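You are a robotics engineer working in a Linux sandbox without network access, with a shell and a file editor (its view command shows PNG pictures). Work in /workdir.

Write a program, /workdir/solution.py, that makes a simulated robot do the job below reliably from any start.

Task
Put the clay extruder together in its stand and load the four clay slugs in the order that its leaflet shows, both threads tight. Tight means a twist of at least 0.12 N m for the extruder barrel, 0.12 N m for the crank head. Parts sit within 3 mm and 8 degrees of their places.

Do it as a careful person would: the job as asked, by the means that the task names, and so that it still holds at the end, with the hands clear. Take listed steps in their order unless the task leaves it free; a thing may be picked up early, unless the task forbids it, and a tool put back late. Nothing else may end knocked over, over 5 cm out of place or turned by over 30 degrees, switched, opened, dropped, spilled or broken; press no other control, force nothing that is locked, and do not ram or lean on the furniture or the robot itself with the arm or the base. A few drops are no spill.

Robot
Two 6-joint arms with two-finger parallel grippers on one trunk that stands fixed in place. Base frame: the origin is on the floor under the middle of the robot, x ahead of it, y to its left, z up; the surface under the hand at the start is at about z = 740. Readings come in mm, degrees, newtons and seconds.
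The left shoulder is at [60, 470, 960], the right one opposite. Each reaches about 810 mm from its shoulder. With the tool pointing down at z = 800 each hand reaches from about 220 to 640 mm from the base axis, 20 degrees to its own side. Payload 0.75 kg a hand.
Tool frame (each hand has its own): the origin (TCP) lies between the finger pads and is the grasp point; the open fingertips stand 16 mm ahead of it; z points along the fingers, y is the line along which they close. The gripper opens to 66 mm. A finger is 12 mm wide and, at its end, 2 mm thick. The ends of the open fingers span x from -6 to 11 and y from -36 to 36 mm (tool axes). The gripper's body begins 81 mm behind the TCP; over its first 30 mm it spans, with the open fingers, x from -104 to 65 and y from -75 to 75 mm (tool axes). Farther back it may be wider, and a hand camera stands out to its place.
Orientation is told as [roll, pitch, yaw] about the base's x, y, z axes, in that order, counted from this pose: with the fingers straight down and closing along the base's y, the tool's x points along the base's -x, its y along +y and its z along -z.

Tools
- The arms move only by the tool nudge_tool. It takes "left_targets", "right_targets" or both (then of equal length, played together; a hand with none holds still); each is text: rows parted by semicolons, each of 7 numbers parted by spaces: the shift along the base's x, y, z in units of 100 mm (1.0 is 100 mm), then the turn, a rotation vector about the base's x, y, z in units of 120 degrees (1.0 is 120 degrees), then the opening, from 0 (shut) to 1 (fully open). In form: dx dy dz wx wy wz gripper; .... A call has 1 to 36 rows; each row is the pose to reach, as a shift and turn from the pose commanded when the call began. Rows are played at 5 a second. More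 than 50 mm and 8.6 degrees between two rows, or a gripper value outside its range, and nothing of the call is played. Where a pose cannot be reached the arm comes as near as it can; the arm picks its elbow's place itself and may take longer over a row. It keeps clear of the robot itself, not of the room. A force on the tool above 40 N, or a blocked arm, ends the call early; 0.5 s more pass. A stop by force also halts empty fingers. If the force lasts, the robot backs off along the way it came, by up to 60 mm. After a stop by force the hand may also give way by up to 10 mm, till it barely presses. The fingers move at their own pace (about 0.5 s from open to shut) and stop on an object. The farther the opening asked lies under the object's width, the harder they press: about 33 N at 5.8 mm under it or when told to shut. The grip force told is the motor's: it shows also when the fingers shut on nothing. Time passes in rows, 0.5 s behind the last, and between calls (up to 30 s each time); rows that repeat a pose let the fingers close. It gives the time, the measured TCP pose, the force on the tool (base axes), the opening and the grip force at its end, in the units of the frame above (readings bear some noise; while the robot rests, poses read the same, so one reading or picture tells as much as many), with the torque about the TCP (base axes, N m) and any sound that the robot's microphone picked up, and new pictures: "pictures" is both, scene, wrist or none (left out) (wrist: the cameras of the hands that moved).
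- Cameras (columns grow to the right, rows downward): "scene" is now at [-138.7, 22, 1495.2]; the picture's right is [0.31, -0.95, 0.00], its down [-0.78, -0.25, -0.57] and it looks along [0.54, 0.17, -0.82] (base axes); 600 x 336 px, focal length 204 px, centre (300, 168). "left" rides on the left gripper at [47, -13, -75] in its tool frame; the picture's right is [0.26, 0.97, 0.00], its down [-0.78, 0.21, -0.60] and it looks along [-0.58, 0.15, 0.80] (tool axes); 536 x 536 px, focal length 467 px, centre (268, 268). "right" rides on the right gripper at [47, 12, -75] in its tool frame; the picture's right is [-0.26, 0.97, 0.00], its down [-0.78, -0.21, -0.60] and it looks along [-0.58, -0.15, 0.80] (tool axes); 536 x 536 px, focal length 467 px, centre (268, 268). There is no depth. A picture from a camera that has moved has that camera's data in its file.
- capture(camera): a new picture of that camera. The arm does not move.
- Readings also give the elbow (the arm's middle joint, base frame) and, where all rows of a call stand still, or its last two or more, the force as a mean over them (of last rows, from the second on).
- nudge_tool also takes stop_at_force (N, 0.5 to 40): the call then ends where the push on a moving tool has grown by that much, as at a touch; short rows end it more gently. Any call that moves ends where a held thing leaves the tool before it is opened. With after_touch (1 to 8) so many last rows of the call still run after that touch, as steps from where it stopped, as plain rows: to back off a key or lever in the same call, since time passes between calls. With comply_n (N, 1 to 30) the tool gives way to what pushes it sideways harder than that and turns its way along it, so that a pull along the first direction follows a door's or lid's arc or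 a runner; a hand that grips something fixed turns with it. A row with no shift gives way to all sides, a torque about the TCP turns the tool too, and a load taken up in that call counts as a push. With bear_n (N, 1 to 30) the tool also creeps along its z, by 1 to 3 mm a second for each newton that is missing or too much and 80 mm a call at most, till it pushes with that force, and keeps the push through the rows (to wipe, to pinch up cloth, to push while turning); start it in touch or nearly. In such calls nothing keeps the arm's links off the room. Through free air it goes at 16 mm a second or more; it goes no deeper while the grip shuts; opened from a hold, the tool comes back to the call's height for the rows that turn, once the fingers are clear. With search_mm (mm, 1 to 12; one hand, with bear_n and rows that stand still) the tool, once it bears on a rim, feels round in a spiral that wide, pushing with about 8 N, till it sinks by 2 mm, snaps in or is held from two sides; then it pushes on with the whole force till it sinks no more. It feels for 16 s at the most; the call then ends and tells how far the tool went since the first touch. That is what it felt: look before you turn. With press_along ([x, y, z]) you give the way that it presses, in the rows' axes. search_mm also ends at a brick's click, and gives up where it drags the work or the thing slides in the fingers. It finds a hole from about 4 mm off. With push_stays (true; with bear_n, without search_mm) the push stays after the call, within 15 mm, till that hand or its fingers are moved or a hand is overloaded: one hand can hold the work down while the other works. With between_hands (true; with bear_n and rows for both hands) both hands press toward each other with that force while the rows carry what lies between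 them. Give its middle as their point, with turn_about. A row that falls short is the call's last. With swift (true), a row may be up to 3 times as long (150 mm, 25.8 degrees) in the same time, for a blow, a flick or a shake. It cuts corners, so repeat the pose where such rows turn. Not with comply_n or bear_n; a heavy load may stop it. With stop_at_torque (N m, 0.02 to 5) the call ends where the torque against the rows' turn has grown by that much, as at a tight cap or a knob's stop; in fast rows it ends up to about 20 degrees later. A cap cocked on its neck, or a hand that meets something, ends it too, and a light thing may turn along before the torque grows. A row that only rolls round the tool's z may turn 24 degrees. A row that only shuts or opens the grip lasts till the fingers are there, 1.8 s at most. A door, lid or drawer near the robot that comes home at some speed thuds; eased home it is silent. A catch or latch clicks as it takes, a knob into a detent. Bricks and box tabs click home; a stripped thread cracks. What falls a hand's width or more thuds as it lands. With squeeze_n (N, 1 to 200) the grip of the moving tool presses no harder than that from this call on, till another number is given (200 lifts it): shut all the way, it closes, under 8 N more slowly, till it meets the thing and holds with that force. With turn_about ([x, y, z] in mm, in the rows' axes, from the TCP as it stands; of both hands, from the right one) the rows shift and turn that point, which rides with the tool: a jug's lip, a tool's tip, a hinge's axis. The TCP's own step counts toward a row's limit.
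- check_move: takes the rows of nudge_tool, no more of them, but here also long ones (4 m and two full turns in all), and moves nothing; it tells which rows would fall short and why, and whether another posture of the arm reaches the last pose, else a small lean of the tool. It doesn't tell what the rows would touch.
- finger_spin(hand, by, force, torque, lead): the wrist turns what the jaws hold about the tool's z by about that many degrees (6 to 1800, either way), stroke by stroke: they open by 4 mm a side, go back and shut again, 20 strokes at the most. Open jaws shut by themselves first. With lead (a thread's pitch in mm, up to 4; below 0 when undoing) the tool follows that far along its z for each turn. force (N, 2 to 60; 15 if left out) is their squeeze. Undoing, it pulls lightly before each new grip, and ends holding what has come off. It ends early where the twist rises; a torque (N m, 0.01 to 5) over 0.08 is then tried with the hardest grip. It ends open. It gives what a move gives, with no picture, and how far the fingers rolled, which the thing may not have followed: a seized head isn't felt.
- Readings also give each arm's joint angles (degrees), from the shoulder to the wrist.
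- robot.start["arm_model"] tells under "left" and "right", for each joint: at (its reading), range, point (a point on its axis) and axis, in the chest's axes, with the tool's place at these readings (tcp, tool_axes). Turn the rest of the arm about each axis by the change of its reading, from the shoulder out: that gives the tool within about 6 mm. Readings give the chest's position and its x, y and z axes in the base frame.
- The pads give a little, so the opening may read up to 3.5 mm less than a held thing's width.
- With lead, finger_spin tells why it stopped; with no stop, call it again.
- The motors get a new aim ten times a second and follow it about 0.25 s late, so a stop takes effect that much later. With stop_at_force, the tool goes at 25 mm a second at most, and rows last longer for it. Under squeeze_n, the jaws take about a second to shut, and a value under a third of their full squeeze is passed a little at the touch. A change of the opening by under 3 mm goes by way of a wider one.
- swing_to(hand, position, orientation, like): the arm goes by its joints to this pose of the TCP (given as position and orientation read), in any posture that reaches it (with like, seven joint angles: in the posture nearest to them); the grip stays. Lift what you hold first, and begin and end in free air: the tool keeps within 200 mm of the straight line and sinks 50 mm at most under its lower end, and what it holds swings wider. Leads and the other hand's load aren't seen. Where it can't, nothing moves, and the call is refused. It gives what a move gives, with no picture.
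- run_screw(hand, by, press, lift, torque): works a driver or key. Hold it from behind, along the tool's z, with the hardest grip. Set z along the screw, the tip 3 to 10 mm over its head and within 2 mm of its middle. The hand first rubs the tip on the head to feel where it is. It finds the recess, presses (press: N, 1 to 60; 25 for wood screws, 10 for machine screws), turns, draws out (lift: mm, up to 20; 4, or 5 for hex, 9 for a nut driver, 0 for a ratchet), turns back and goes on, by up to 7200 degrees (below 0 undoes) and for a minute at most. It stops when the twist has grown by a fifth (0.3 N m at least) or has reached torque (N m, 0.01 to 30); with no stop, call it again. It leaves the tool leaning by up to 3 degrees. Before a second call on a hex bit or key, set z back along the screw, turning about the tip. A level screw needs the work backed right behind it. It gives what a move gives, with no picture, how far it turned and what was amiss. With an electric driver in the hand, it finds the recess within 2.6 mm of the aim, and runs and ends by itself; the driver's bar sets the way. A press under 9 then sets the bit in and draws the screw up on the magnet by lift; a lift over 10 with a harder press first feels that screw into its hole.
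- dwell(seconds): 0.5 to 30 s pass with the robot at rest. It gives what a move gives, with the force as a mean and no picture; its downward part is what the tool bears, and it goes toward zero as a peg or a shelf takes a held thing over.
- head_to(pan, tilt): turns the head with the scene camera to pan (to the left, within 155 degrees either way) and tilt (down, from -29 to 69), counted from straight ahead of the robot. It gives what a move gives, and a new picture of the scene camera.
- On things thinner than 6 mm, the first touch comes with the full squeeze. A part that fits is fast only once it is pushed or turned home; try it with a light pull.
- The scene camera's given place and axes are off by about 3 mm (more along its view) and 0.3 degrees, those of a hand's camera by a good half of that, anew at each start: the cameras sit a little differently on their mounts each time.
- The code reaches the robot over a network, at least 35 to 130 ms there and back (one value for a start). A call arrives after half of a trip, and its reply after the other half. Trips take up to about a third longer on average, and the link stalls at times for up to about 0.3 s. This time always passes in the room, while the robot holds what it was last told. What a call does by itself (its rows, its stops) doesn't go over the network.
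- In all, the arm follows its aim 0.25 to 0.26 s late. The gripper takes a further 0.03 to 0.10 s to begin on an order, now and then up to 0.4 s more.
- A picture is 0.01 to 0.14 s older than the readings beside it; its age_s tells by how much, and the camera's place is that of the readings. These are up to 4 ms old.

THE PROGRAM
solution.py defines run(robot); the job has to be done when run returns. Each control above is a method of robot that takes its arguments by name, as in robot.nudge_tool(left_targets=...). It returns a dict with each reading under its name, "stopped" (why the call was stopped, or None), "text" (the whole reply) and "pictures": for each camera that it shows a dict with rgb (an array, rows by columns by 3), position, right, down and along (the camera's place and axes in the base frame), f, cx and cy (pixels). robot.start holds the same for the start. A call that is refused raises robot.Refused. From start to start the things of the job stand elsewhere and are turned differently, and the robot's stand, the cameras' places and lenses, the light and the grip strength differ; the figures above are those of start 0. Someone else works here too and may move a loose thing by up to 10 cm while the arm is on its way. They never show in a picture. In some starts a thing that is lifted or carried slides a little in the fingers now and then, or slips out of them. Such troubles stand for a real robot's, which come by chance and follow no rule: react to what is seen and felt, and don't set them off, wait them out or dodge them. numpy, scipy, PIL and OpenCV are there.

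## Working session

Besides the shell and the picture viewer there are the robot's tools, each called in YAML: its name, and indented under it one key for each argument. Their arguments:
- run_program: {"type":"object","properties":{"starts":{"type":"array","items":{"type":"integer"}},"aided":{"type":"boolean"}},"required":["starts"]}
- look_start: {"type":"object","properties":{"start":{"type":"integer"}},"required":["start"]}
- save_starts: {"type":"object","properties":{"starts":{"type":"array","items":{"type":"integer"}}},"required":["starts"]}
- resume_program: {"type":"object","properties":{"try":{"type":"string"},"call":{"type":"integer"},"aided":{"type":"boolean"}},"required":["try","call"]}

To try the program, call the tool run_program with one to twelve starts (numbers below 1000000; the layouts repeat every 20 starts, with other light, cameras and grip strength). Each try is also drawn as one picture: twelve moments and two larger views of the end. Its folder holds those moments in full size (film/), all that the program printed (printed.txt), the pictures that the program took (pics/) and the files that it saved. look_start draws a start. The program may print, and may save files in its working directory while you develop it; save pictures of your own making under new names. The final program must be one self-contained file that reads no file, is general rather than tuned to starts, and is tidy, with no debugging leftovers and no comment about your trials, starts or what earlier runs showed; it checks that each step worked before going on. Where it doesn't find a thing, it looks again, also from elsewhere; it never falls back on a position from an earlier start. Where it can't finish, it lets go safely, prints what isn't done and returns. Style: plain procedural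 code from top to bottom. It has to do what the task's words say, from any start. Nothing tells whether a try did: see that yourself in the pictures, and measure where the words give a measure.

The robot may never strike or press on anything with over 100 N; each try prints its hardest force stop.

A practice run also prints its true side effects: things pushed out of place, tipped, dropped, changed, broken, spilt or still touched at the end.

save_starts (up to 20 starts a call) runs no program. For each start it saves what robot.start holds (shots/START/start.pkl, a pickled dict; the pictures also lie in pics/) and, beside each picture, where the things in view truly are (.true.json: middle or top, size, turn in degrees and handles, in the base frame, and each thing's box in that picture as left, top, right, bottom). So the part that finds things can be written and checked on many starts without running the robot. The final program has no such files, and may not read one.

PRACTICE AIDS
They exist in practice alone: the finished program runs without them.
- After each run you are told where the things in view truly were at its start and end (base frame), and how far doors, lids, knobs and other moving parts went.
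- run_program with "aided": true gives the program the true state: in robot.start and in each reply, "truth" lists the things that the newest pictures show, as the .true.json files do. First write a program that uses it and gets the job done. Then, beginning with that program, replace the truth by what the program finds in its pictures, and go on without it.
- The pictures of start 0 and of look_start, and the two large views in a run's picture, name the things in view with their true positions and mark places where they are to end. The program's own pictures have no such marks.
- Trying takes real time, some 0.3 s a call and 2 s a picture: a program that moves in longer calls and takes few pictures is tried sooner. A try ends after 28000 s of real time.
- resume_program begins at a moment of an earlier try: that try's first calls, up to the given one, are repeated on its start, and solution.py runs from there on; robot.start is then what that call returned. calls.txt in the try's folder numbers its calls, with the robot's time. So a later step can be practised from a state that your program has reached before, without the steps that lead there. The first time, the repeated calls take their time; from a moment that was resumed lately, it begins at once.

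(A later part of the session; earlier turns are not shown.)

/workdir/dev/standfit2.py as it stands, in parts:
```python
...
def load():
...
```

```bash
cd /workdir; cat dev/kin.py; cat dev/shapefit.py; cat dev/standfit2.py
```

```text
import numpy as np, pickle
from scipy.spatial.transform import Rotation as Rot
R0=np.diag([-1.,1,-1])
JI=[0,1,3,4,5,6]
def Rof(o): return Rot.from_euler('xyz',o,degrees=True).as_matrix()@R0
def rv(v): return Rot.from_rotvec(v,degrees=True).as_matrix()
def logR(R): return Rot.from_matrix(R).as_rotvec(degrees=True)
def model(start,h):
    m=start['arm_model'][h]
    ax=np.array(m['axis'])[JI]; ax/=np.linalg.norm(ax,axis=1)[:,None]
    U,_,V=np.linalg.svd(np.array(m['tool_axes']).T)
    c=np.array([0,0,960.])
    return dict(at=np.array(m['at'])[JI],pt=np.array(m['point'])[JI]+c,ax=ax,tcp=np.array(m['tcp'])+c,R=U@V,rng=np.array(m['range'])[JI])
def fk(m,q):
    R=np.eye(3);t=np.zeros(3);A=[];P=[]
    for j in range(6):
        A.append(R@m['ax'][j]);P.append(R@m['pt'][j]+t)
        Rj=rv(m['ax'][j]*(q[j]-m['at'][j]))
        t=t+R@(m['pt'][j]-Rj@m['pt'][j]);R=R@Rj
    p=R@m['tcp']+t;A=np.array(A);P=np.array(P)
    J=np.vstack([np.radians(np.cross(A,p-P)).T,A.T])
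    return p,R@m['R'],J
def ik(m,p,R,q):
    q=np.array(q,float)
    for i in range(60):
        pp,RR,J=fk(m,q)
        e=np.r_[p-pp,logR(R@RR.T)]
        if np.abs(e).max()<1e-3: break
        d=np.linalg.solve(J.T@J+1e-4*np.eye(6),J.T@e)
        q=q+d*min(1,15/np.abs(d).max())
    return q,np.abs(e).max()

def ik2(m,h,p,R):
    """closed form, elbow up, wrist not flipped"""
    S=m['pt'][1];L1=np.linalg.norm(m['pt'][2]-S);L2=np.linalg.norm(m['pt'][4]-m['pt'][2]);L3=np.linalg.norm(m['tcp']-m['pt'][4])
    s=1 if h=='right' else -1
    w=p-L3*R[:,2]-S;d=np.linalg.norm(w)
    if d>L1+L2-.5: return None
    az=np.degrees(np.arctan2(w[1],w[0]));el=np.degrees(np.arcsin(w[2]/d))
    a=np.degrees(np.arccos((L1**2+d*d-L2**2)/(2*L1*d)));b=np.degrees(np.arccos((L2**2+d*d-L1**2)/(2*L2*d)))
    q=np.array([s*az,78.7-el-a,11.3+a+b,0,0,0])
    F=rv([0,0,az])@rv([0,b-el,0])
    z=F.T@R[:,2]
    q[4]=np.degrees(np.arccos(z[0]));q[3]=s*np.degrees(np.arctan2(z[1],-z[2]))
    _,RR,J=fk(m,q)
    q[5]=logR(R@RR.T)@J[3:,5]
    return q
import sys,pickle; sys.path.insert(0,'/workdir/dev')
import kin
from kin import Rof,JI
exec(open('/workdir/dev/src/00_head.py').read());exec(open('/workdir/dev/src/20_fit.py').read())
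np.set_printoptions(precision=2,suppress=True,linewidth=200)
def mkview(pic):
    R=np.array([pic['right'],pic['down'],pic['along']]).T;U,_,V=np.linalg.svd(R)
    return dict(R=U@V,p=np.array(pic['position'],float),f=pic['f'],c=np.array([pic['cx'],pic['cy']])-.5,rgb=pic['rgb'],
      smooth=cv2.GaussianBlur(pic['rgb'].astype(np.float32),(0,0),.6),covered=np.zeros(pic['rgb'].shape[:2],np.uint8))
def draw(v,shape,R,p,hf=None,size=500,gamma=1):
    P,uv,n,o=edge_points(v,shape,R,p);im=np.ascontiguousarray(v['rgb'][::-1,::-1,::-1]);uv=535-uv
    if gamma!=1: im=(255*(im/255.)**gamma).astype(np.uint8)
    if not len(uv): return cv2.resize(im,(size,size))
    cx,cy=(uv.min(0)+uv.max(0))/2;hf=hf or np.ptp(uv,axis=0).max()/2+12
    s=size/(2*hf);M=np.array([[s,0,-(cx-hf)*s],[0,s,-(cy-hf)*s]]);o=cv2.warpAffine(im,M,(size,size),flags=cv2.INTER_CUBIC)
    for u in uv: cv2.circle(o,tuple(int(v) for v in M@np.r_[u,1]*8),8,(0,0,255),-1,cv2.LINE_AA,3)
    return o
def tile(T,cols,out='/workdir/view/tmp.png'):
    T=list(T)
    while len(T)%cols:T.append(T[0]*0)
    cv2.imwrite(out,np.vstack([np.hstack(T[k:k+cols]) for k in range(0,len(T),cols)]))
def dist(v,shape,R,p,U,own):
    out=np.zeros(len(U))
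    for k,line in enumerate(outlines(v,shape,R,p)):
        i=own==k
        if not i.any(): continue
        L=project(v,line@R.T+p);a=L[:-1];d=np.diff(L,axis=0);l2=(d*d).sum(1)+1e-12
        w=U[i][:,None]-a;t=((w*d).sum(2)/l2).clip(0,1);e=np.linalg.norm(w-t[...,None]*d,axis=2);j=e.argmin(1);r=np.arange(len(j))
        out[i]=(w[r,j,0]*d[j,1]-w[r,j,1]*d[j,0])/np.sqrt(l2[j])
    return out
def shapefit(obs,build,g,free,widths=(3,2,1.5,1,1,1),verbose=True):
    """obs: dict(v,R,p,spread,[arg]); R,p updated"""
    g=dict(g)
    for o in obs: o.setdefault('R0',o['R']);o.setdefault('p0',o['p'])
    for wd in widths:
        H=np.eye(len(free))*.05;b=np.zeros(len(free));keep=[];res=[]
        cache={}
        def B(k,arg):
            if (k,arg) not in cache:
                gg=dict(g)
                if k: gg[k]+=.02
                cache[k,arg]=build(gg) if arg is None else build(gg,arg)
            return cache[k,arg]
        for o in obs:
            v,R,p=o['v'],o['R'],o['p'];sh=B(None,o.get('arg'))
            P,uv,n,own=edge_points(v,sh,R,p,3.)
            off,cl=edge_profiles(v,uv,n,int(2*wd+1));m=cl*np.exp(-.5*(off/wd)**2);k=m.argmax(1);r=np.arange(len(k));w=m[r,k]/(m[r,k]+.25)
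            U=uv+off[r,k][:,None]*n;d0=dist(v,sh,R,p,U,own);res.append(d0[w>.3])
            Js=np.array([(dist(v,B(k,o.get('arg')),R,p,U,own)-d0)/.02 for k in free]).T
            Jp=np.array([(dist(v,sh,turn(e[3:])@R,p+e[:3],U,own)-d0)/.02 for e in np.eye(6)*.02]).T
            w=w*(np.abs(Js).max(1)<40)*(np.abs(Jp).max(1)<60)/4
            pr=np.diag(1/np.maximum(o['spread'],1e-3)**2);dr=np.r_[p-o['p0'],turn_of(R@o['R0'].T)]
            A=Jp.T*w@Jp+pr;C=Jp.T*w@Js;bp=-Jp.T@(w*d0)-pr@dr;Ai=np.linalg.inv(A)
            H+=Js.T*w@Js-C.T@Ai@C;b+=-Js.T@(w*d0)-C.T@Ai@bp;keep.append((Ai,C,bp))
        s=np.linalg.solve(H,b)
        for k,x in zip(free,s): g[k]+=x
        for o,(Ai,C,bp) in zip(obs,keep):
            x=Ai@(bp-C@s);o['R']=turn(x[3:])@o['R'];o['p']=o['p']+x[:3]
    if verbose: print({k:'%.2f~%.2f'%(g[k],e) for k,e in zip(free,np.sqrt(np.diag(np.linalg.inv(H))))},'rms',np.concatenate(res).std().round(2))
    return g
def toolview(r,h):
    v=mkview(r['pictures'][h]);R=Rof(r[h+'_orientation']);p=np.array(r[h+'_position'])
    v['R'],v['p']=R.T@v['R'],R.T@(v['p']-p);return v
from shapefit import *
def fingers(op):
    f=np.array([[x,y,16] for x in(-2,8) for y in (0,1.75)]+[[x,y,-24] for x in(-15.9,15.9) for y in (3.7,19.5)]+[[x,y,-60] for x in(-28.4,23) for y in (7,35.5)])+[0,op/2,0]
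    return make_shape([f,f*[1,-1,1]])
def handview(r,h):
    v=toolview(r,h);v['covered'][330:]=1;sh=fingers(r[h+'_opening'])
    f=fit_shape(v,sh,np.eye(3),np.zeros(3),np.array([1.7,1.7,1.7,.17,.17,.17]),20)
    v['covered'][:]=0;cover(v,sh,f['R'],f['p'])
    Rc,pc=f['R'].T@v['R'],f['R'].T@(v['p']-f['p'])
    R=Rof(r[h+'_orientation']);p=np.array(r[h+'_position'])
    v['R'],v['p']=R@Rc,R@pc+p;v['tool']=(R,p);v['q']=np.array(r[h+'_joint angles'])[JI]
    return v
def build(g):
    ring=lathe([(g['ao'],g['zb']),(g['ao'],g['zt'])],6)
    return make_shape([box([-g['pd'],-g['pw'],g['z0']],[g['pd'],g['pw'],g['pt']],g['pb']),ring,box([g['p0'],-g['py'],g['pt']-1],[g['px'],g['py'],g['pz']],g['qb'])],
       [loop(g['ac'],g['zt'],6),loop(g['ai'],g['zi'],6),loop(g['ao'],g['zt'],6)],1.6)
G=dict(ao=23,zb=36,zt=50.8,zi=49.5,pd=55,pw=75,pt=13.8,z0=0,pb=1.2,p0=22,py=14,px=46.5,pz=51,qb=1.6,ac=17.8,ai=16.4)
def load():
    obs=[]
    old={(o['run'],o['i']):o for o in pickle.load(open('dev/standposes.pkl','rb'))}
    for run,O in (('006_start0',[425,-15,740]),('005_start11',[375,-65,740])):
        st,log=pickle.load(open(f'runs/{run}/log.pkl','rb'))
        for i,l in enumerate(log):
            if (run,i) in old and (l['tag']=='stand' or i in(16,30,48,70)) and (run,i)!=('005_start11',7):
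                o=old[run,i];Rx=turn(o['x'][3:]).T;c=o['cam'][1]
                obs.append(dict(v=handview(l['r'],'right'),R=Rx,p=Rx@(np.array(O)-c-o['x'][:3])+c-[0,0,2.5],spread=np.array([20,20,20,5,5,5.]),run=run,i=i,O=np.array(O,float),st=st))
    return obs
if __name__=='__main__':
    obs=load();g=G
    for o in obs: f=fit_shape(o['v'],build(g),o['R'],o['p'],o['spread'],10);o['R'],o['p']=f['R'],f['p']
    for k in range(1):
        g=shapefit(obs,build,g,[k for k in g if k not in('pw','p0','pz')],(3,2,1.5,1,1) if k==0 else (1.5,1,1))
    D=[]
    for o in obs:
        f=max([fit_shape(o['v'],build(g),turn(e[3:])@o['R'],o['p']+e[:3],o['spread'],8) for e in np.random.randn(10,6)*[1,1,1,.8,.8,.8]],key=lambda f:f['share']);Rt,pt=o['v']['tool']
        tp=f['R'].T@(pt-f['p'])+o['O'];tR=f['R'].T@Rt
        if o['run'][2]=='5':print(o['i'],o['v']['q'].round(),(tp-pt).round(1),turn_of(tR@Rt.T).round(1),round(f['share'],2),f['count'],np.sqrt(np.diag(f['cov'])).round(2),'diff',np.linalg.norm(f['p']-o['p']).round(2),np.linalg.norm(turn_of(f['R']@o['R'].T)).round(2))
        D.append(dict(run=o['run'],q=o['v']['q'],p=pt,R=Rt,tp=tp,tR=tR,m=kin.model(o['st'],'right')))
    pickle.dump(D,open('dev/calib.pkl','wb'))
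```

```bash
cd /workdir; cat dev/exp3.py; cat dev/calfit.py; cat dev/table.py; cat dev/show.py dev/crop.py dev/mont.py
```

```text
def run(robot):
    log=[]
    M={h:model(robot.start,h) for h in ('left','right')}
    cmd={h:[np.array(robot.start[h+'_position']),Rof([0,0,0])] for h in M}
    def play(h,poses,g=1,pics='none',tag='',**kw):
        rows=[list((p-cmd[h][0])/100)+list(logR(R@cmd[h][1].T)/120)+[g] for p,R in poses]
        r=robot.nudge_tool(**{h+'_targets':';'.join(' '.join('%.6f'%v for v in row) for row in rows)},pictures=pics,**kw)
        cmd[h]=list(poses[-1])
        log.append(dict(h=h,tag=tag,pc=cmd[h][0],Rc=cmd[h][1],r=r))
        if r['stopped']: print(tag,r['stopped'])
        return r
    def move(h,p,R,g=1,pics='none',hold=2,tag='',**kw):
        p=np.array(p,float)
        q=ik2(M[h],h,p,R)
        if q is None or (q<M[h]['rng'][:,0]+3).any() or (q>M[h]['rng'][:,1]-3).any() or q[2]<25 or q[4]<22 or abs(q[3])>80:
            print('skip',tag,p,q);return
        d=p-cmd[h][0]; w=logR(R@cmd[h][1].T)
        n=int(max(1,np.ceil(np.linalg.norm(d)/35),np.ceil(np.linalg.norm(w)/8)))
        poses=[(cmd[h][0]+d*(i+1)/n,rv(w*(i+1)/n)@cmd[h][1]) for i in range(n)]
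        return play(h,poses+poses[-1:]*hold,g,pics,tag,**kw)
    def view(h,T,dist,yaw,tilt,tag,g=1,roll=0):
        R=Rof([roll,-tilt,yaw]); s=1 if h=='right' else -1
        c=np.array([47,12*s,-75.]); al=np.array([-.58,-.15*s,.8])
        p=np.array(T)-R@(c+al*dist)
        return move(h,p,R,g=g,pics='wrist',tag=tag)
    def up(h): move(h,[*cmd[h][0][:2],900],cmd[h][1])
    move('left',[300,330,1000],Rof([0,0,0]))
    S=[425,-15,775];h='right'
    for yaw,tilt,d in [(0,0,300),(0,0,220),(0,0,160),(0,15,160),(0,-10,160),(40,-10,200),(40,0,200),(40,20,200),(40,35,170),(50,45,170),(50,10,200),(80,0,200),(110,0,200),(40,0,260),(-20,0,200),(0,25,170),(20,10,140)]:
        view(h,S,d,yaw,tilt,'stand')
    P=np.array([415,-25,830.]);R=Rof([0,-12,40])
    move(h,P,R,pics='wrist',tag='base')
    for i in range(6): move(h,P,R,tag='zero',hold=0)
    for i in range(4):
        r=robot.dwell(seconds=.5);log.append(dict(h=h,tag='dwell',pc=cmd[h][0],Rc=cmd[h][1],r=r))
    for i in range(8):
        play(h,[(P+[0,0,z],R) for z in (20,20,15,10,5,0,0)],tag='updown',pics='wrist')
    for i in range(8):
        play(h,[(P+[z/2,-z/2,z],R) for z in (20,20,12,6,3,0,0)],tag='diag',pics='wrist' if i<3 else 'none')
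    for i in range(12):
        play(h,[(P+[0,0,-i-1],R)],tag='step',pics='wrist' if i%3==2 else 'none')
    for i in range(16):
        play(h,[(P+[0,0,-12+i+1],R)],tag='stepup',pics='wrist' if i%4==3 else 'none')
    up(h)
    for nm,T in (('nozzle',[539,13,752]),('die',[497,-235,755])):
        move(h,[T[0]-60,T[1]-40,900],Rof([0,-15,20]))
        for yaw,tilt,d in [(20,15,200),(20,15,135),(20,0,140),(20,30,140),(20,45,150)]:
            view(h,T,d,yaw,tilt,nm)
        up(h)
    for yaw,tilt,d in [(20,15,220),(20,15,160),(20,0,160),(20,30,160),(20,45,180)]:
        view(h,[552,-161,800],d,yaw,tilt,'barrel')
    up(h)
    for g in (1,.75,.5,.25,0): move(h,[450,-150,960],Rof([0,-30,0]),g=g,pics='wrist',tag='fingers',hold=4)
    move(h,[300,-350,1000],Rof([0,0,0]))
    r=robot.head_to(pan=0,tilt=50);log.append(dict(h='scene',tag='scene',r=r))
    pickle.dump((robot.start,log),open('log.pkl','wb'))
from kin import *
np.set_printoptions(precision=2,suppress=True,linewidth=200)
D=pickle.load(open('dev/calib.pkl','rb'))
def feats(d,kind):
    p,R,J=fk(d['m'],d['q']);F=[J]
    if 'g' in kind:
        w=p-200*R[:,2];A=J[3:];S=d['m']['pt'][1]
        # lever of hand weight about joints
        c=p-110*R[:,2];Jz=(J[2]+np.radians(np.cross(A.T,c-p)[:,2]))
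        F.append((J*Jz/5)[:,[1,2,3,4]])
    if 't' in kind: F.append(np.vstack([R,0*R]))
    if 'r' in kind: F.append(np.vstack([0*R,R]))
    if 'b' in kind: F.append(np.vstack([np.eye(3),0*R]))
    if 'B' in kind: F.append(np.vstack([0*R,np.eye(3)]))
    return np.hstack(F)
for run in('006_start0','005_start11'):
  for kind in('j','jg','jt','jb','jgt','jtr','jbB','jgtrb'):
    U=[d for d in D if d['run']==run];W=np.array([1,1,1,3,3,3.])
    A=np.vstack([feats(d,kind)*W[:,None] for d in U]);y=np.concatenate([np.r_[d['tp']-d['p'],logR(d['tR']@d['R'].T)]*W for d in U])
    x=np.linalg.solve(A.T@A+.02*np.eye(A.shape[1]),A.T@y);r=(y-A@x).reshape(-1,6)/W
    print(run,kind,'rms',np.sqrt((r**2).mean(0)),x)
import json,glob,pickle
for s in range(20):
    th={}
    for c in ['scene','left','right']:
        for t in json.load(open(f'shots/{s}/pics/000_{c}.true.json'))['things']:
            th[t['name']]=t
    st=pickle.load(open(f'shots/{s}/start.pkl','rb'))
    print('---',s,st['left_position'],st['right_position'],st['head pan, tilt'],st['chest position'],st['pictures']['scene']['position'],st['pictures']['scene']['f'],st['pictures']['left']['f'],st['pictures']['right']['f'], st['arm_model']['left']['point'][1])
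    for n,t in sorted(th.items()):
        if any(k in n for k in ['extruder','slug','die','crank']):
            print('   ',n,t['centre'],t.get('size'),t.get('yaw'),t.get('foot_top_z'))
    print('    others:',[(n,t['centre'][:2]) for n,t in th.items() if not any(k in n for k in ['extruder','slug','die','crank'])])
import sys,pickle,numpy as np
from PIL import Image, ImageDraw
st,log=pickle.load(open(sys.argv[1],'rb'))
idx=[int(a) for a in sys.argv[4:]]; cols=int(sys.argv[2]); size=int(sys.argv[3])
W=Image.new('RGB',(cols*size,((len(idx)+cols-1)//cols)*size))
for k,i in enumerate(idx):
    l=log[i];im=Image.fromarray(l['r']['pictures'][l['h']]['rgb']).rotate(180).resize((size,size),Image.LANCZOS)
    ImageDraw.Draw(im).text((3,3),'%d %s'%(i,l['tag']),fill=(255,255,0));W.paste(im,((k%cols)*size,(k//cols)*size))
W.save('view/tmp.png')
import sys,pickle,numpy as np,cv2
# crop.py log cols size  idx:cx:cy:half ...   (coordinates in the upright picture)
st,log=pickle.load(open(sys.argv[1],'rb'));cols=int(sys.argv[2]);size=int(sys.argv[3]);T=[]
for a in sys.argv[4:]:
    i,cx,cy,hf=map(int,a.split(':'));l=log[i]
    im=l['r']['pictures'][l['h']]['rgb'][::-1,::-1,::-1]
    s=size/(2*hf);M=np.array([[s,0,-(cx-hf)*s+s/2-.5],[0,s,-(cy-hf)*s+s/2-.5]])
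    o=cv2.warpAffine(np.ascontiguousarray(im),M,(size,size),flags=cv2.INTER_CUBIC)
    for v in range((cx-hf)//50*50+50,cx+hf,50): cv2.putText(o,'|%d'%v,(int((v-cx+hf)*s)-2,12),0,.4,(0,255,255))
    for v in range((cy-hf)//50*50+50,cy+hf,50): cv2.putText(o,'-%d'%v,(0,int((v-cy+hf)*s)+4),0,.4,(0,255,255))
    cv2.putText(o,str(i),(size-30,size-8),0,.5,(0,255,255));T.append(o)
while len(T)%cols:T.append(T[0]*0)
cv2.imwrite('view/tmp.png',np.vstack([np.hstack(T[k:k+cols]) for k in range(0,len(T),cols)]))
import sys
from PIL import Image, ImageDraw
# usage: mont.py out cols size files...
out,cols,size=sys.argv[1],int(sys.argv[2]),int(sys.argv[3]); fs=sys.argv[4:]
rows=(len(fs)+cols-1)//cols
W=Image.new('RGB',(cols*size,rows*size))
for i,f in enumerate(fs):
    im=Image.open(f).convert('RGB')
    if im.size[0]==im.size[1]: im=im.rotate(180)
    s=size/max(im.size); im=im.resize((int(im.size[0]*s),int(im.size[1]*s)),Image.LANCZOS)
    d=ImageDraw.Draw(im); d.text((3,3),'/'.join(f.split('/')[-3::2]),fill=(255,255,0))
    W.paste(im,((i%cols)*size,(i//cols)*size))
W.save(out)
```

View /workdir/start0/pics/000_scene.png

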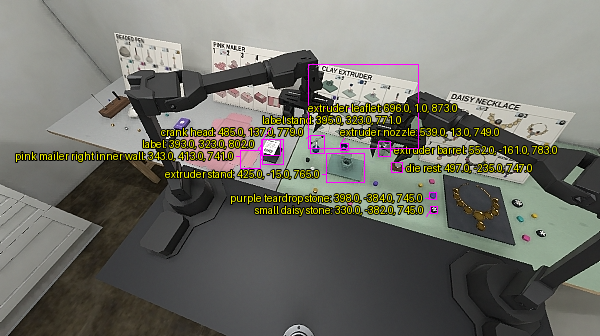

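```bash
cd /workdir; python3 dev/show.py runs/006_start0/log.pkl 4 400 72 73 74 75 77 78 79 80 82 83 84 85; python3 - <<'E'
import pickle
st,log=pickle.load(open('runs/006_start0/log.pkl','rb'))
print([(i,l['tag']) for i,l in enumerate(log) if l['r'].get('pictures') and i>60])
st,log=pickle.load(open('runs/005_start11/log.pkl','rb'))
print([(i,l['h'][0],l['tag']) for i,l in enumerate(log) if l['r'].get('pictures')])
E
cat shots/0/pics/000_scene.true.json | head -c 3000
```

```text
[(62, 'stepup'), (66, 'stepup'), (70, 'stepup'), (73, 'nozzle'), (74, 'nozzle'), (75, 'nozzle'), (78, 'die'), (79, 'die'), (80, 'die'), (82, 'barrel'), (83, 'barrel'), (84, 'barrel'), (85, 'barrel'), (87, 'fingers'), (88, 'fingers'), (89, 'fingers'), (90, 'fingers'), (91, 'fingers'), (93, 'scene')]
[(1, 'r', 'stand'), (2, 'r', 'stand'), (3, 'r', 'stand'), (4, 'r', 'stand'), (5, 'r', 'stand'), (6, 'r', 'stand'), (7, 'r', 'stand'), (8, 'r', 'stand'), (9, 'r', 'stand'), (10, 'r', 'stand'), (11, 'r', 'stand'), (12, 'r', 'stand'), (13, 'r', 'stand'), (14, 'r', 'stand'), (15, 'r', 'stand'), (16, 'r', 'stand'), (17, 'r', 'stand'), (18, 'r', 'stand'), (19, 'r', 'stand'), (20, 'r', 'stand'), (23, 'r', 'nozzle'), (24, 'r', 'nozzle'), (25, 'r', 'nozzle'), (26, 'r', 'nozzle'), (29, 'r', 'piston'), (30, 'r', 'piston'), (31, 'r', 'piston'), (32, 'r', 'piston'), (33, 'r', 'piston'), (36, 'r', 'die'), (37, 'r', 'die'), (38, 'r', 'die'), (39, 'r', 'die'), (41, 'r', 'fingers'), (42, 'r', 'fingers'), (43, 'r', 'fingers'), (44, 'r', 'fingers'), (45, 'r', 'fingers'), (48, 'l', 'barrel'), (49, 'l', 'barrel'), (50, 'l', 'barrel'), (51, 'l', 'barrel'), (52, 'l', 'barrel'), (54, 'l', 'crank'), (55, 'l', 'crank'), (56, 'l', 'crank'), (59, 'l', 'slug'), (60, 'l', 'slug'), (61, 'l', 'slug'), (62, 'l', 'slug'), (64, 'l',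 'fingers'), (65, 'l', 'fingers'), (66, 'l', 'fingers'), (67, 'l', 'fingers'), (68, 'l', 'fingers'), (70, 's', 'scene')]
{"time_s": 0.0, "things": [{"name": "extruder nozzle", "centre": [539.0, 13.0, 749.0], "size": [37.0, 32.0, 18.0], "yaw": 169.0, "tilt": 0, "foot_top_z": [740.0, 758.0], "box": [340, 143, 348, 150]}, {"name": "die disc", "centre": [497.0, -235.0, 757.0], "size": [25.0, 25.0, 4.0], "yaw": -88.0, "tilt": 0, "foot_top_z": [755.0, 759.0]}, {"name": "purple clay slug", "centre": [379.0, -153.0, 747.0], "size": [19.0, 19.0, 15.0], "yaw": -7.0, "tilt": 0, "foot_top_z": [740.0, 755.0]}, {"name": "white clay slug", "centre": [370.0, 121.0, 747.0], "size": [19.0, 19.0, 15.0], "yaw": -46.0, "tilt": 0, "foot_top_z": [740.0, 755.0]}, {"name": "black clay slug", "centre": [413.0, 156.0, 747.0], "size": [19.0, 19.0, 15.0], "yaw": -100.0, "tilt": 0, "foot_top_z": [740.0, 755.0]}, {"name": "extruder barrel", "centre": [552.0, -161.0, 783.0], "size": [28.0, 28.0, 85.0], "yaw": -97.0, "tilt": 0, "foot_top_z": [740.0, 825.0], "box": [378, 141, 390, 156]}, {"name": "crank head", "centre": [485.0, 137.0, 779.0], "size": [34.0, 74.0, 79.0], "yaw": 54.0, "tilt": 0, "foot_top_z": [740.0, 819.0], "box": [310, 135, 324, 153]}, {"name": "extruder stand", "centre": [425.0, -15.0, 765.0], "size": [150.0, 110.0, 51.0], "yaw": -90.0, "tilt": 0, "foot_top_z": [740.0, 791.0], "box": [326, 153, 364, 182]}, {"name": "label", "centre": [393.0, 323.0, 802.0], "size": [60.0, 80.0, 0.0], "yaw": -90.0, "tilt": 0, "foot_top_z": [802.0, 803.0], "box": [261, 139, 280, 155]}, {"name": "die rest", "centre": [497.0, -235.0, 747.0], "size": [50.0, 40.0, 15.0], "yaw": -88.0, "tilt": 0, "foot_top_z": [740.0, 755.0], "box": [391, 162, 402, 172]}, {"name": "oval teal stone", "centre": [365.0, -335.0, 745.0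], "size": [16.0, 23.0, 11.0], "yaw": -90.0, "tilt": 0, "foot_top_z": [740.0, 751.0]}, {"name": "label stand", "centre": [395.0, 323.0, 771.0], "size": [70.0, 90.0, 62.0], "yaw": -90.0, "tilt": 0, "foot_top_z": [740.0, 802.0], "box": [262, 139, 283, 164]}, {"name": "small daisy stone", "centre": [330.0, -382.0, 745.0], "size": [25.0, 25.0, 11.0], "yaw": -70.0, "tilt": 0, "foot_top_z": [740.0, 751.0], "box": [430, 206, 437, 213]}, {"name": "purple teardrop stone", "centre": [398.0, -384.0, 745.0], "size": [23.0, 30.0, 11.0], "yaw": -115.0, "tilt": 0, "foot_top_z": [740.0, 751.0], "box": [429, 192, 436, 199]}, {"name": "pink mailer right inner wall", "centre": [343.0, 413.0, 741.0], "handles": [[343.0, 392.0, 741.0]], "moves": "turns", "axis": [-1.0, 0.0, 0.0], "pivot": [343.0, 441.0, 741.0], "now": -0.0, "shut_open": [90.0, 0.0], "box": [240, 150, 260, 168]}, {"name": "extruder leaflet", "centre": [696.0, 1.0, 873.0], "size": [420.0, 193.0, 265.0], "yaw": -93.0, "tilt": 0, "foot_top_z": [740.0, 1005.0], "box": [308, 64, 418, 148]}]}Traceback (most recent call last):
  File "/workdir/dev/show.py", line 7, in <module>
    l=log[i];im=Image.fromarray(l['r']['pictures'][l['h']]['rgb']).rotate(180).resize((size,size),Image.LANCZOS)
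                                ~~~~~~~~~~~~~~~~~~^^^^^^^^
KeyError: 'right'
```

View /workdir/view/tmp.png

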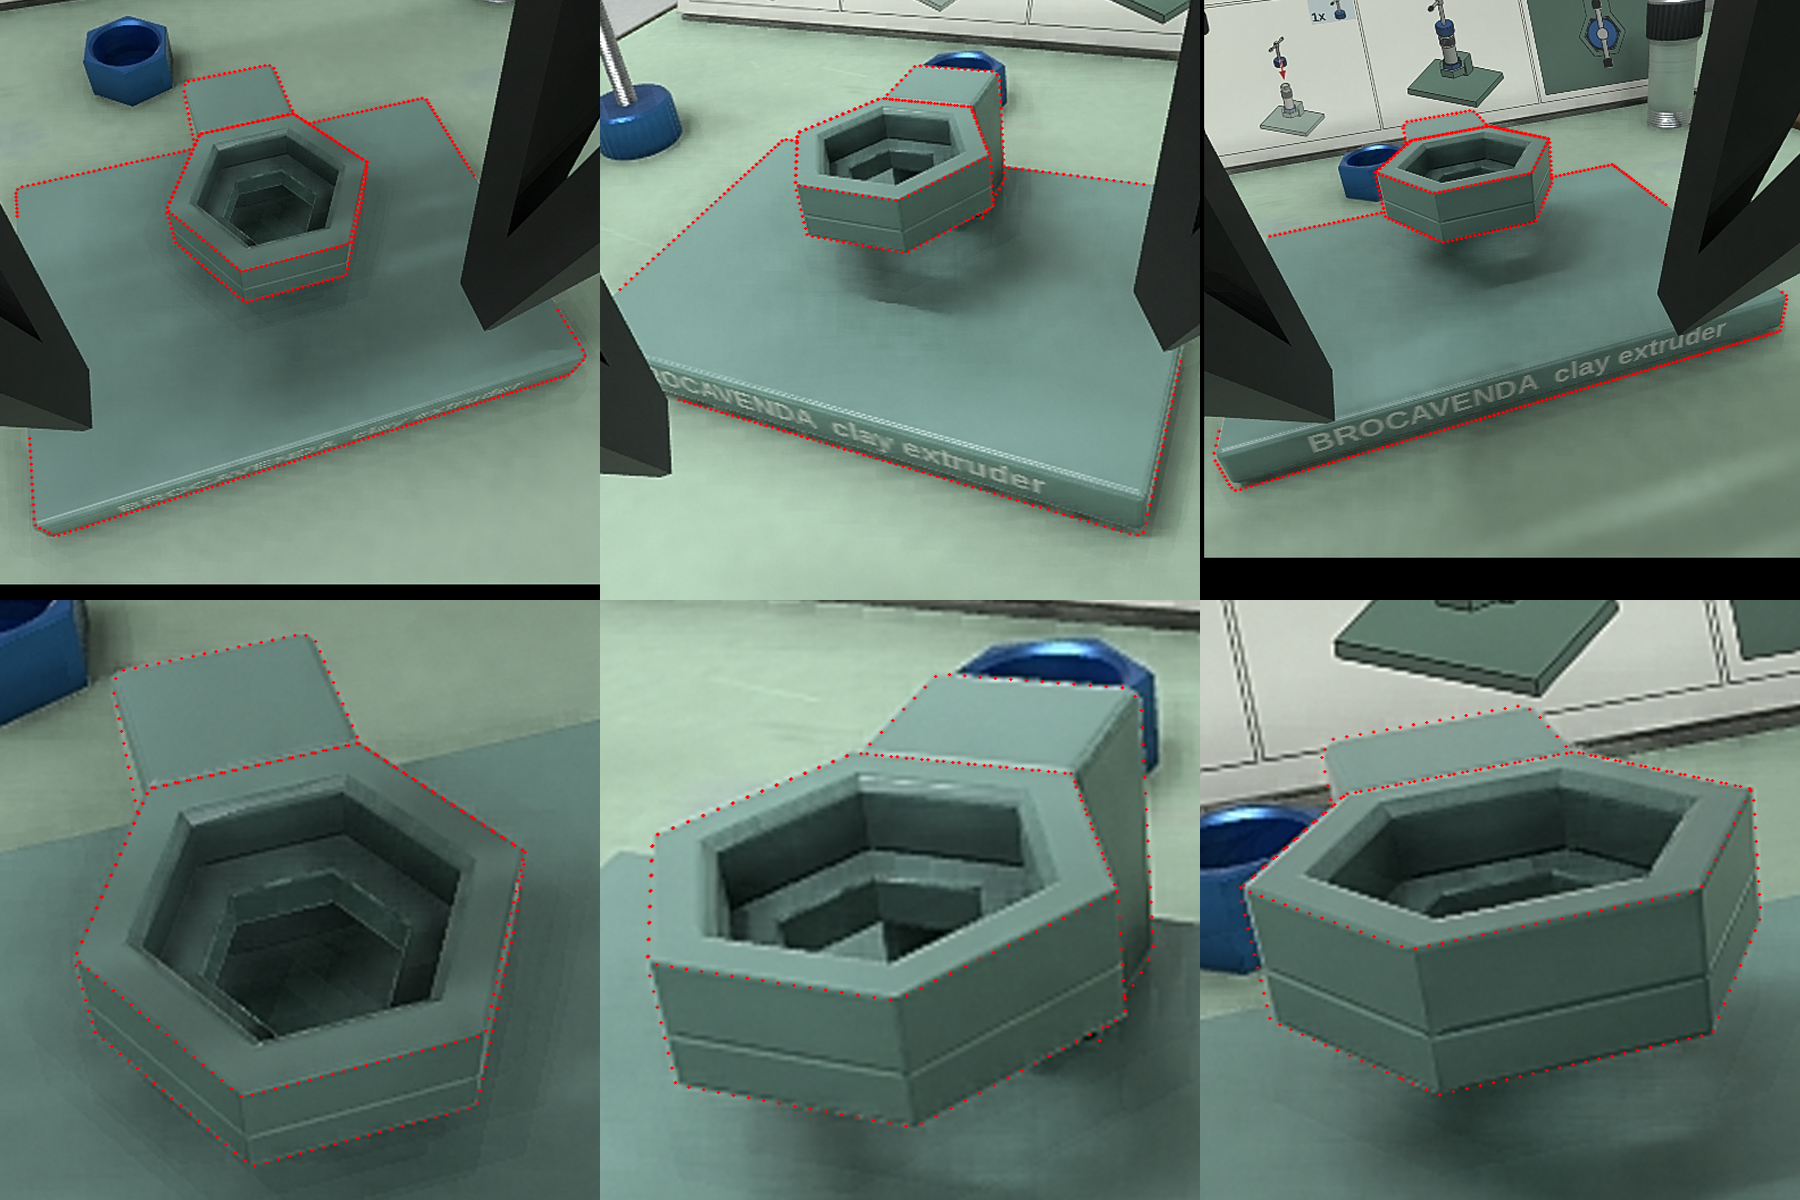

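```bash
cd /workdir; python3 dev/show.py runs/006_start0/log.pkl 4 400 73 74 75 78 79 80 82 83 84 85 89 90; cp view/tmp.png view/a.png;  python3 dev/show.py runs/005_start11/log.pkl 4 400 23 25 29 31 48 50 52 54 55 56 60 62
```

```text
(no output)
```

View /workdir/view/a.png

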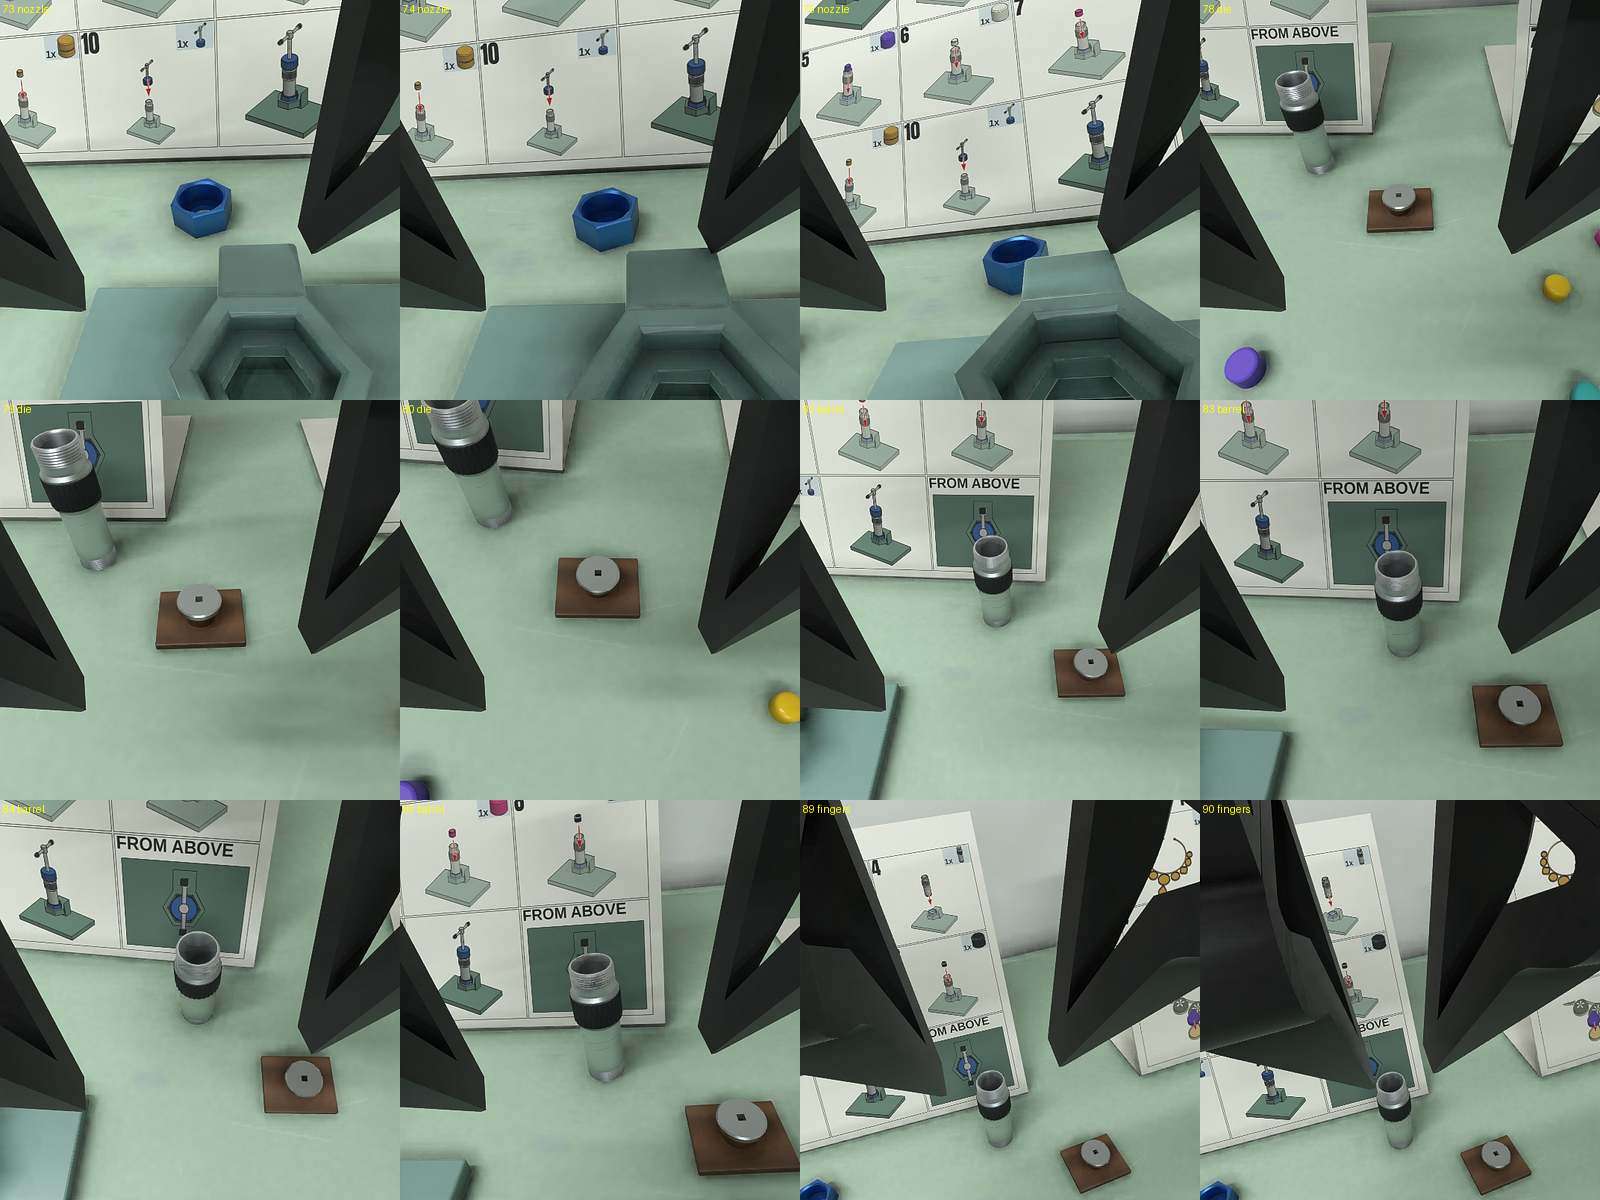

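View /workdir/view/tmp.png

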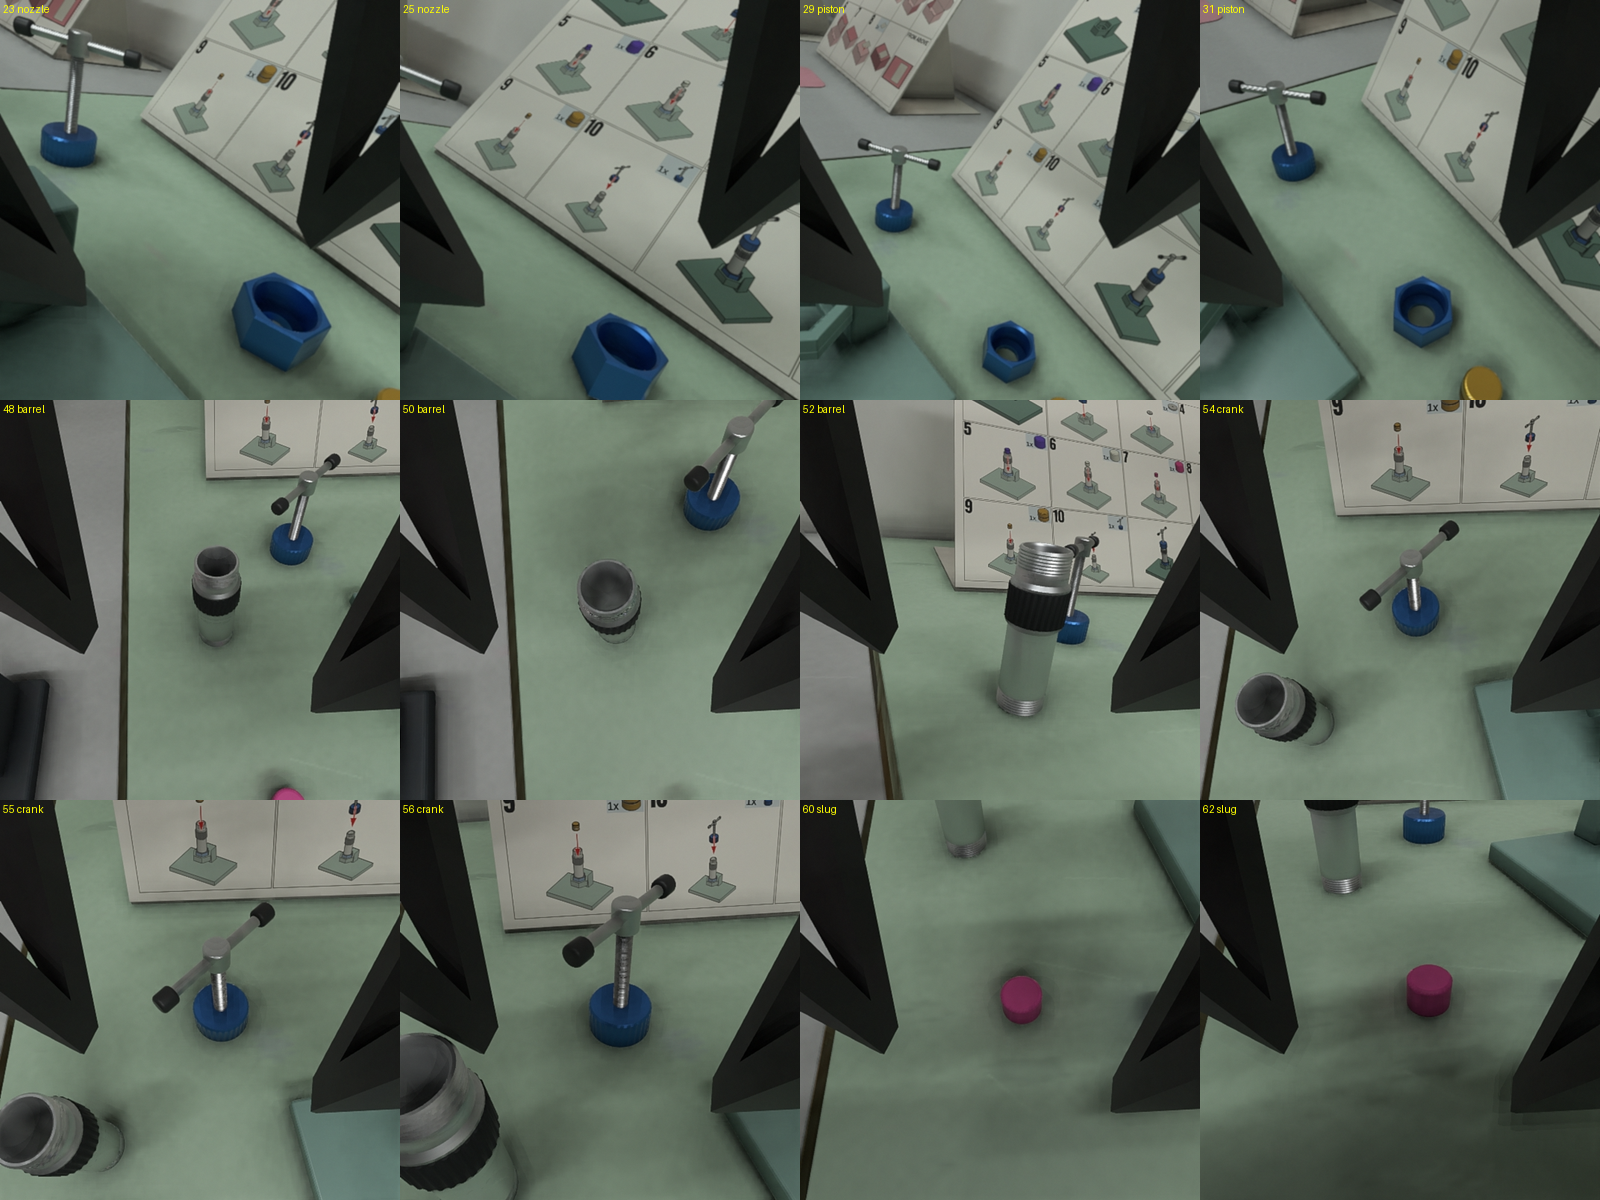

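```bash
cd /workdir; python3 dev/crop.py runs/005_start11/log.pkl 3 520 52:310:305:130 56:295:215:130 23:375:430:85 62:305:255:50 31:300:420:60 54:275:240:95; cp view/tmp.png view/a.png; python3 dev/crop.py runs/006_start0/log.pkl 3 520 85:265:290:100 79:268:290:70 74:275:295:60 85:460:435:60 79:100:130:110 84:268:230:70
```

```text
(no output)
```

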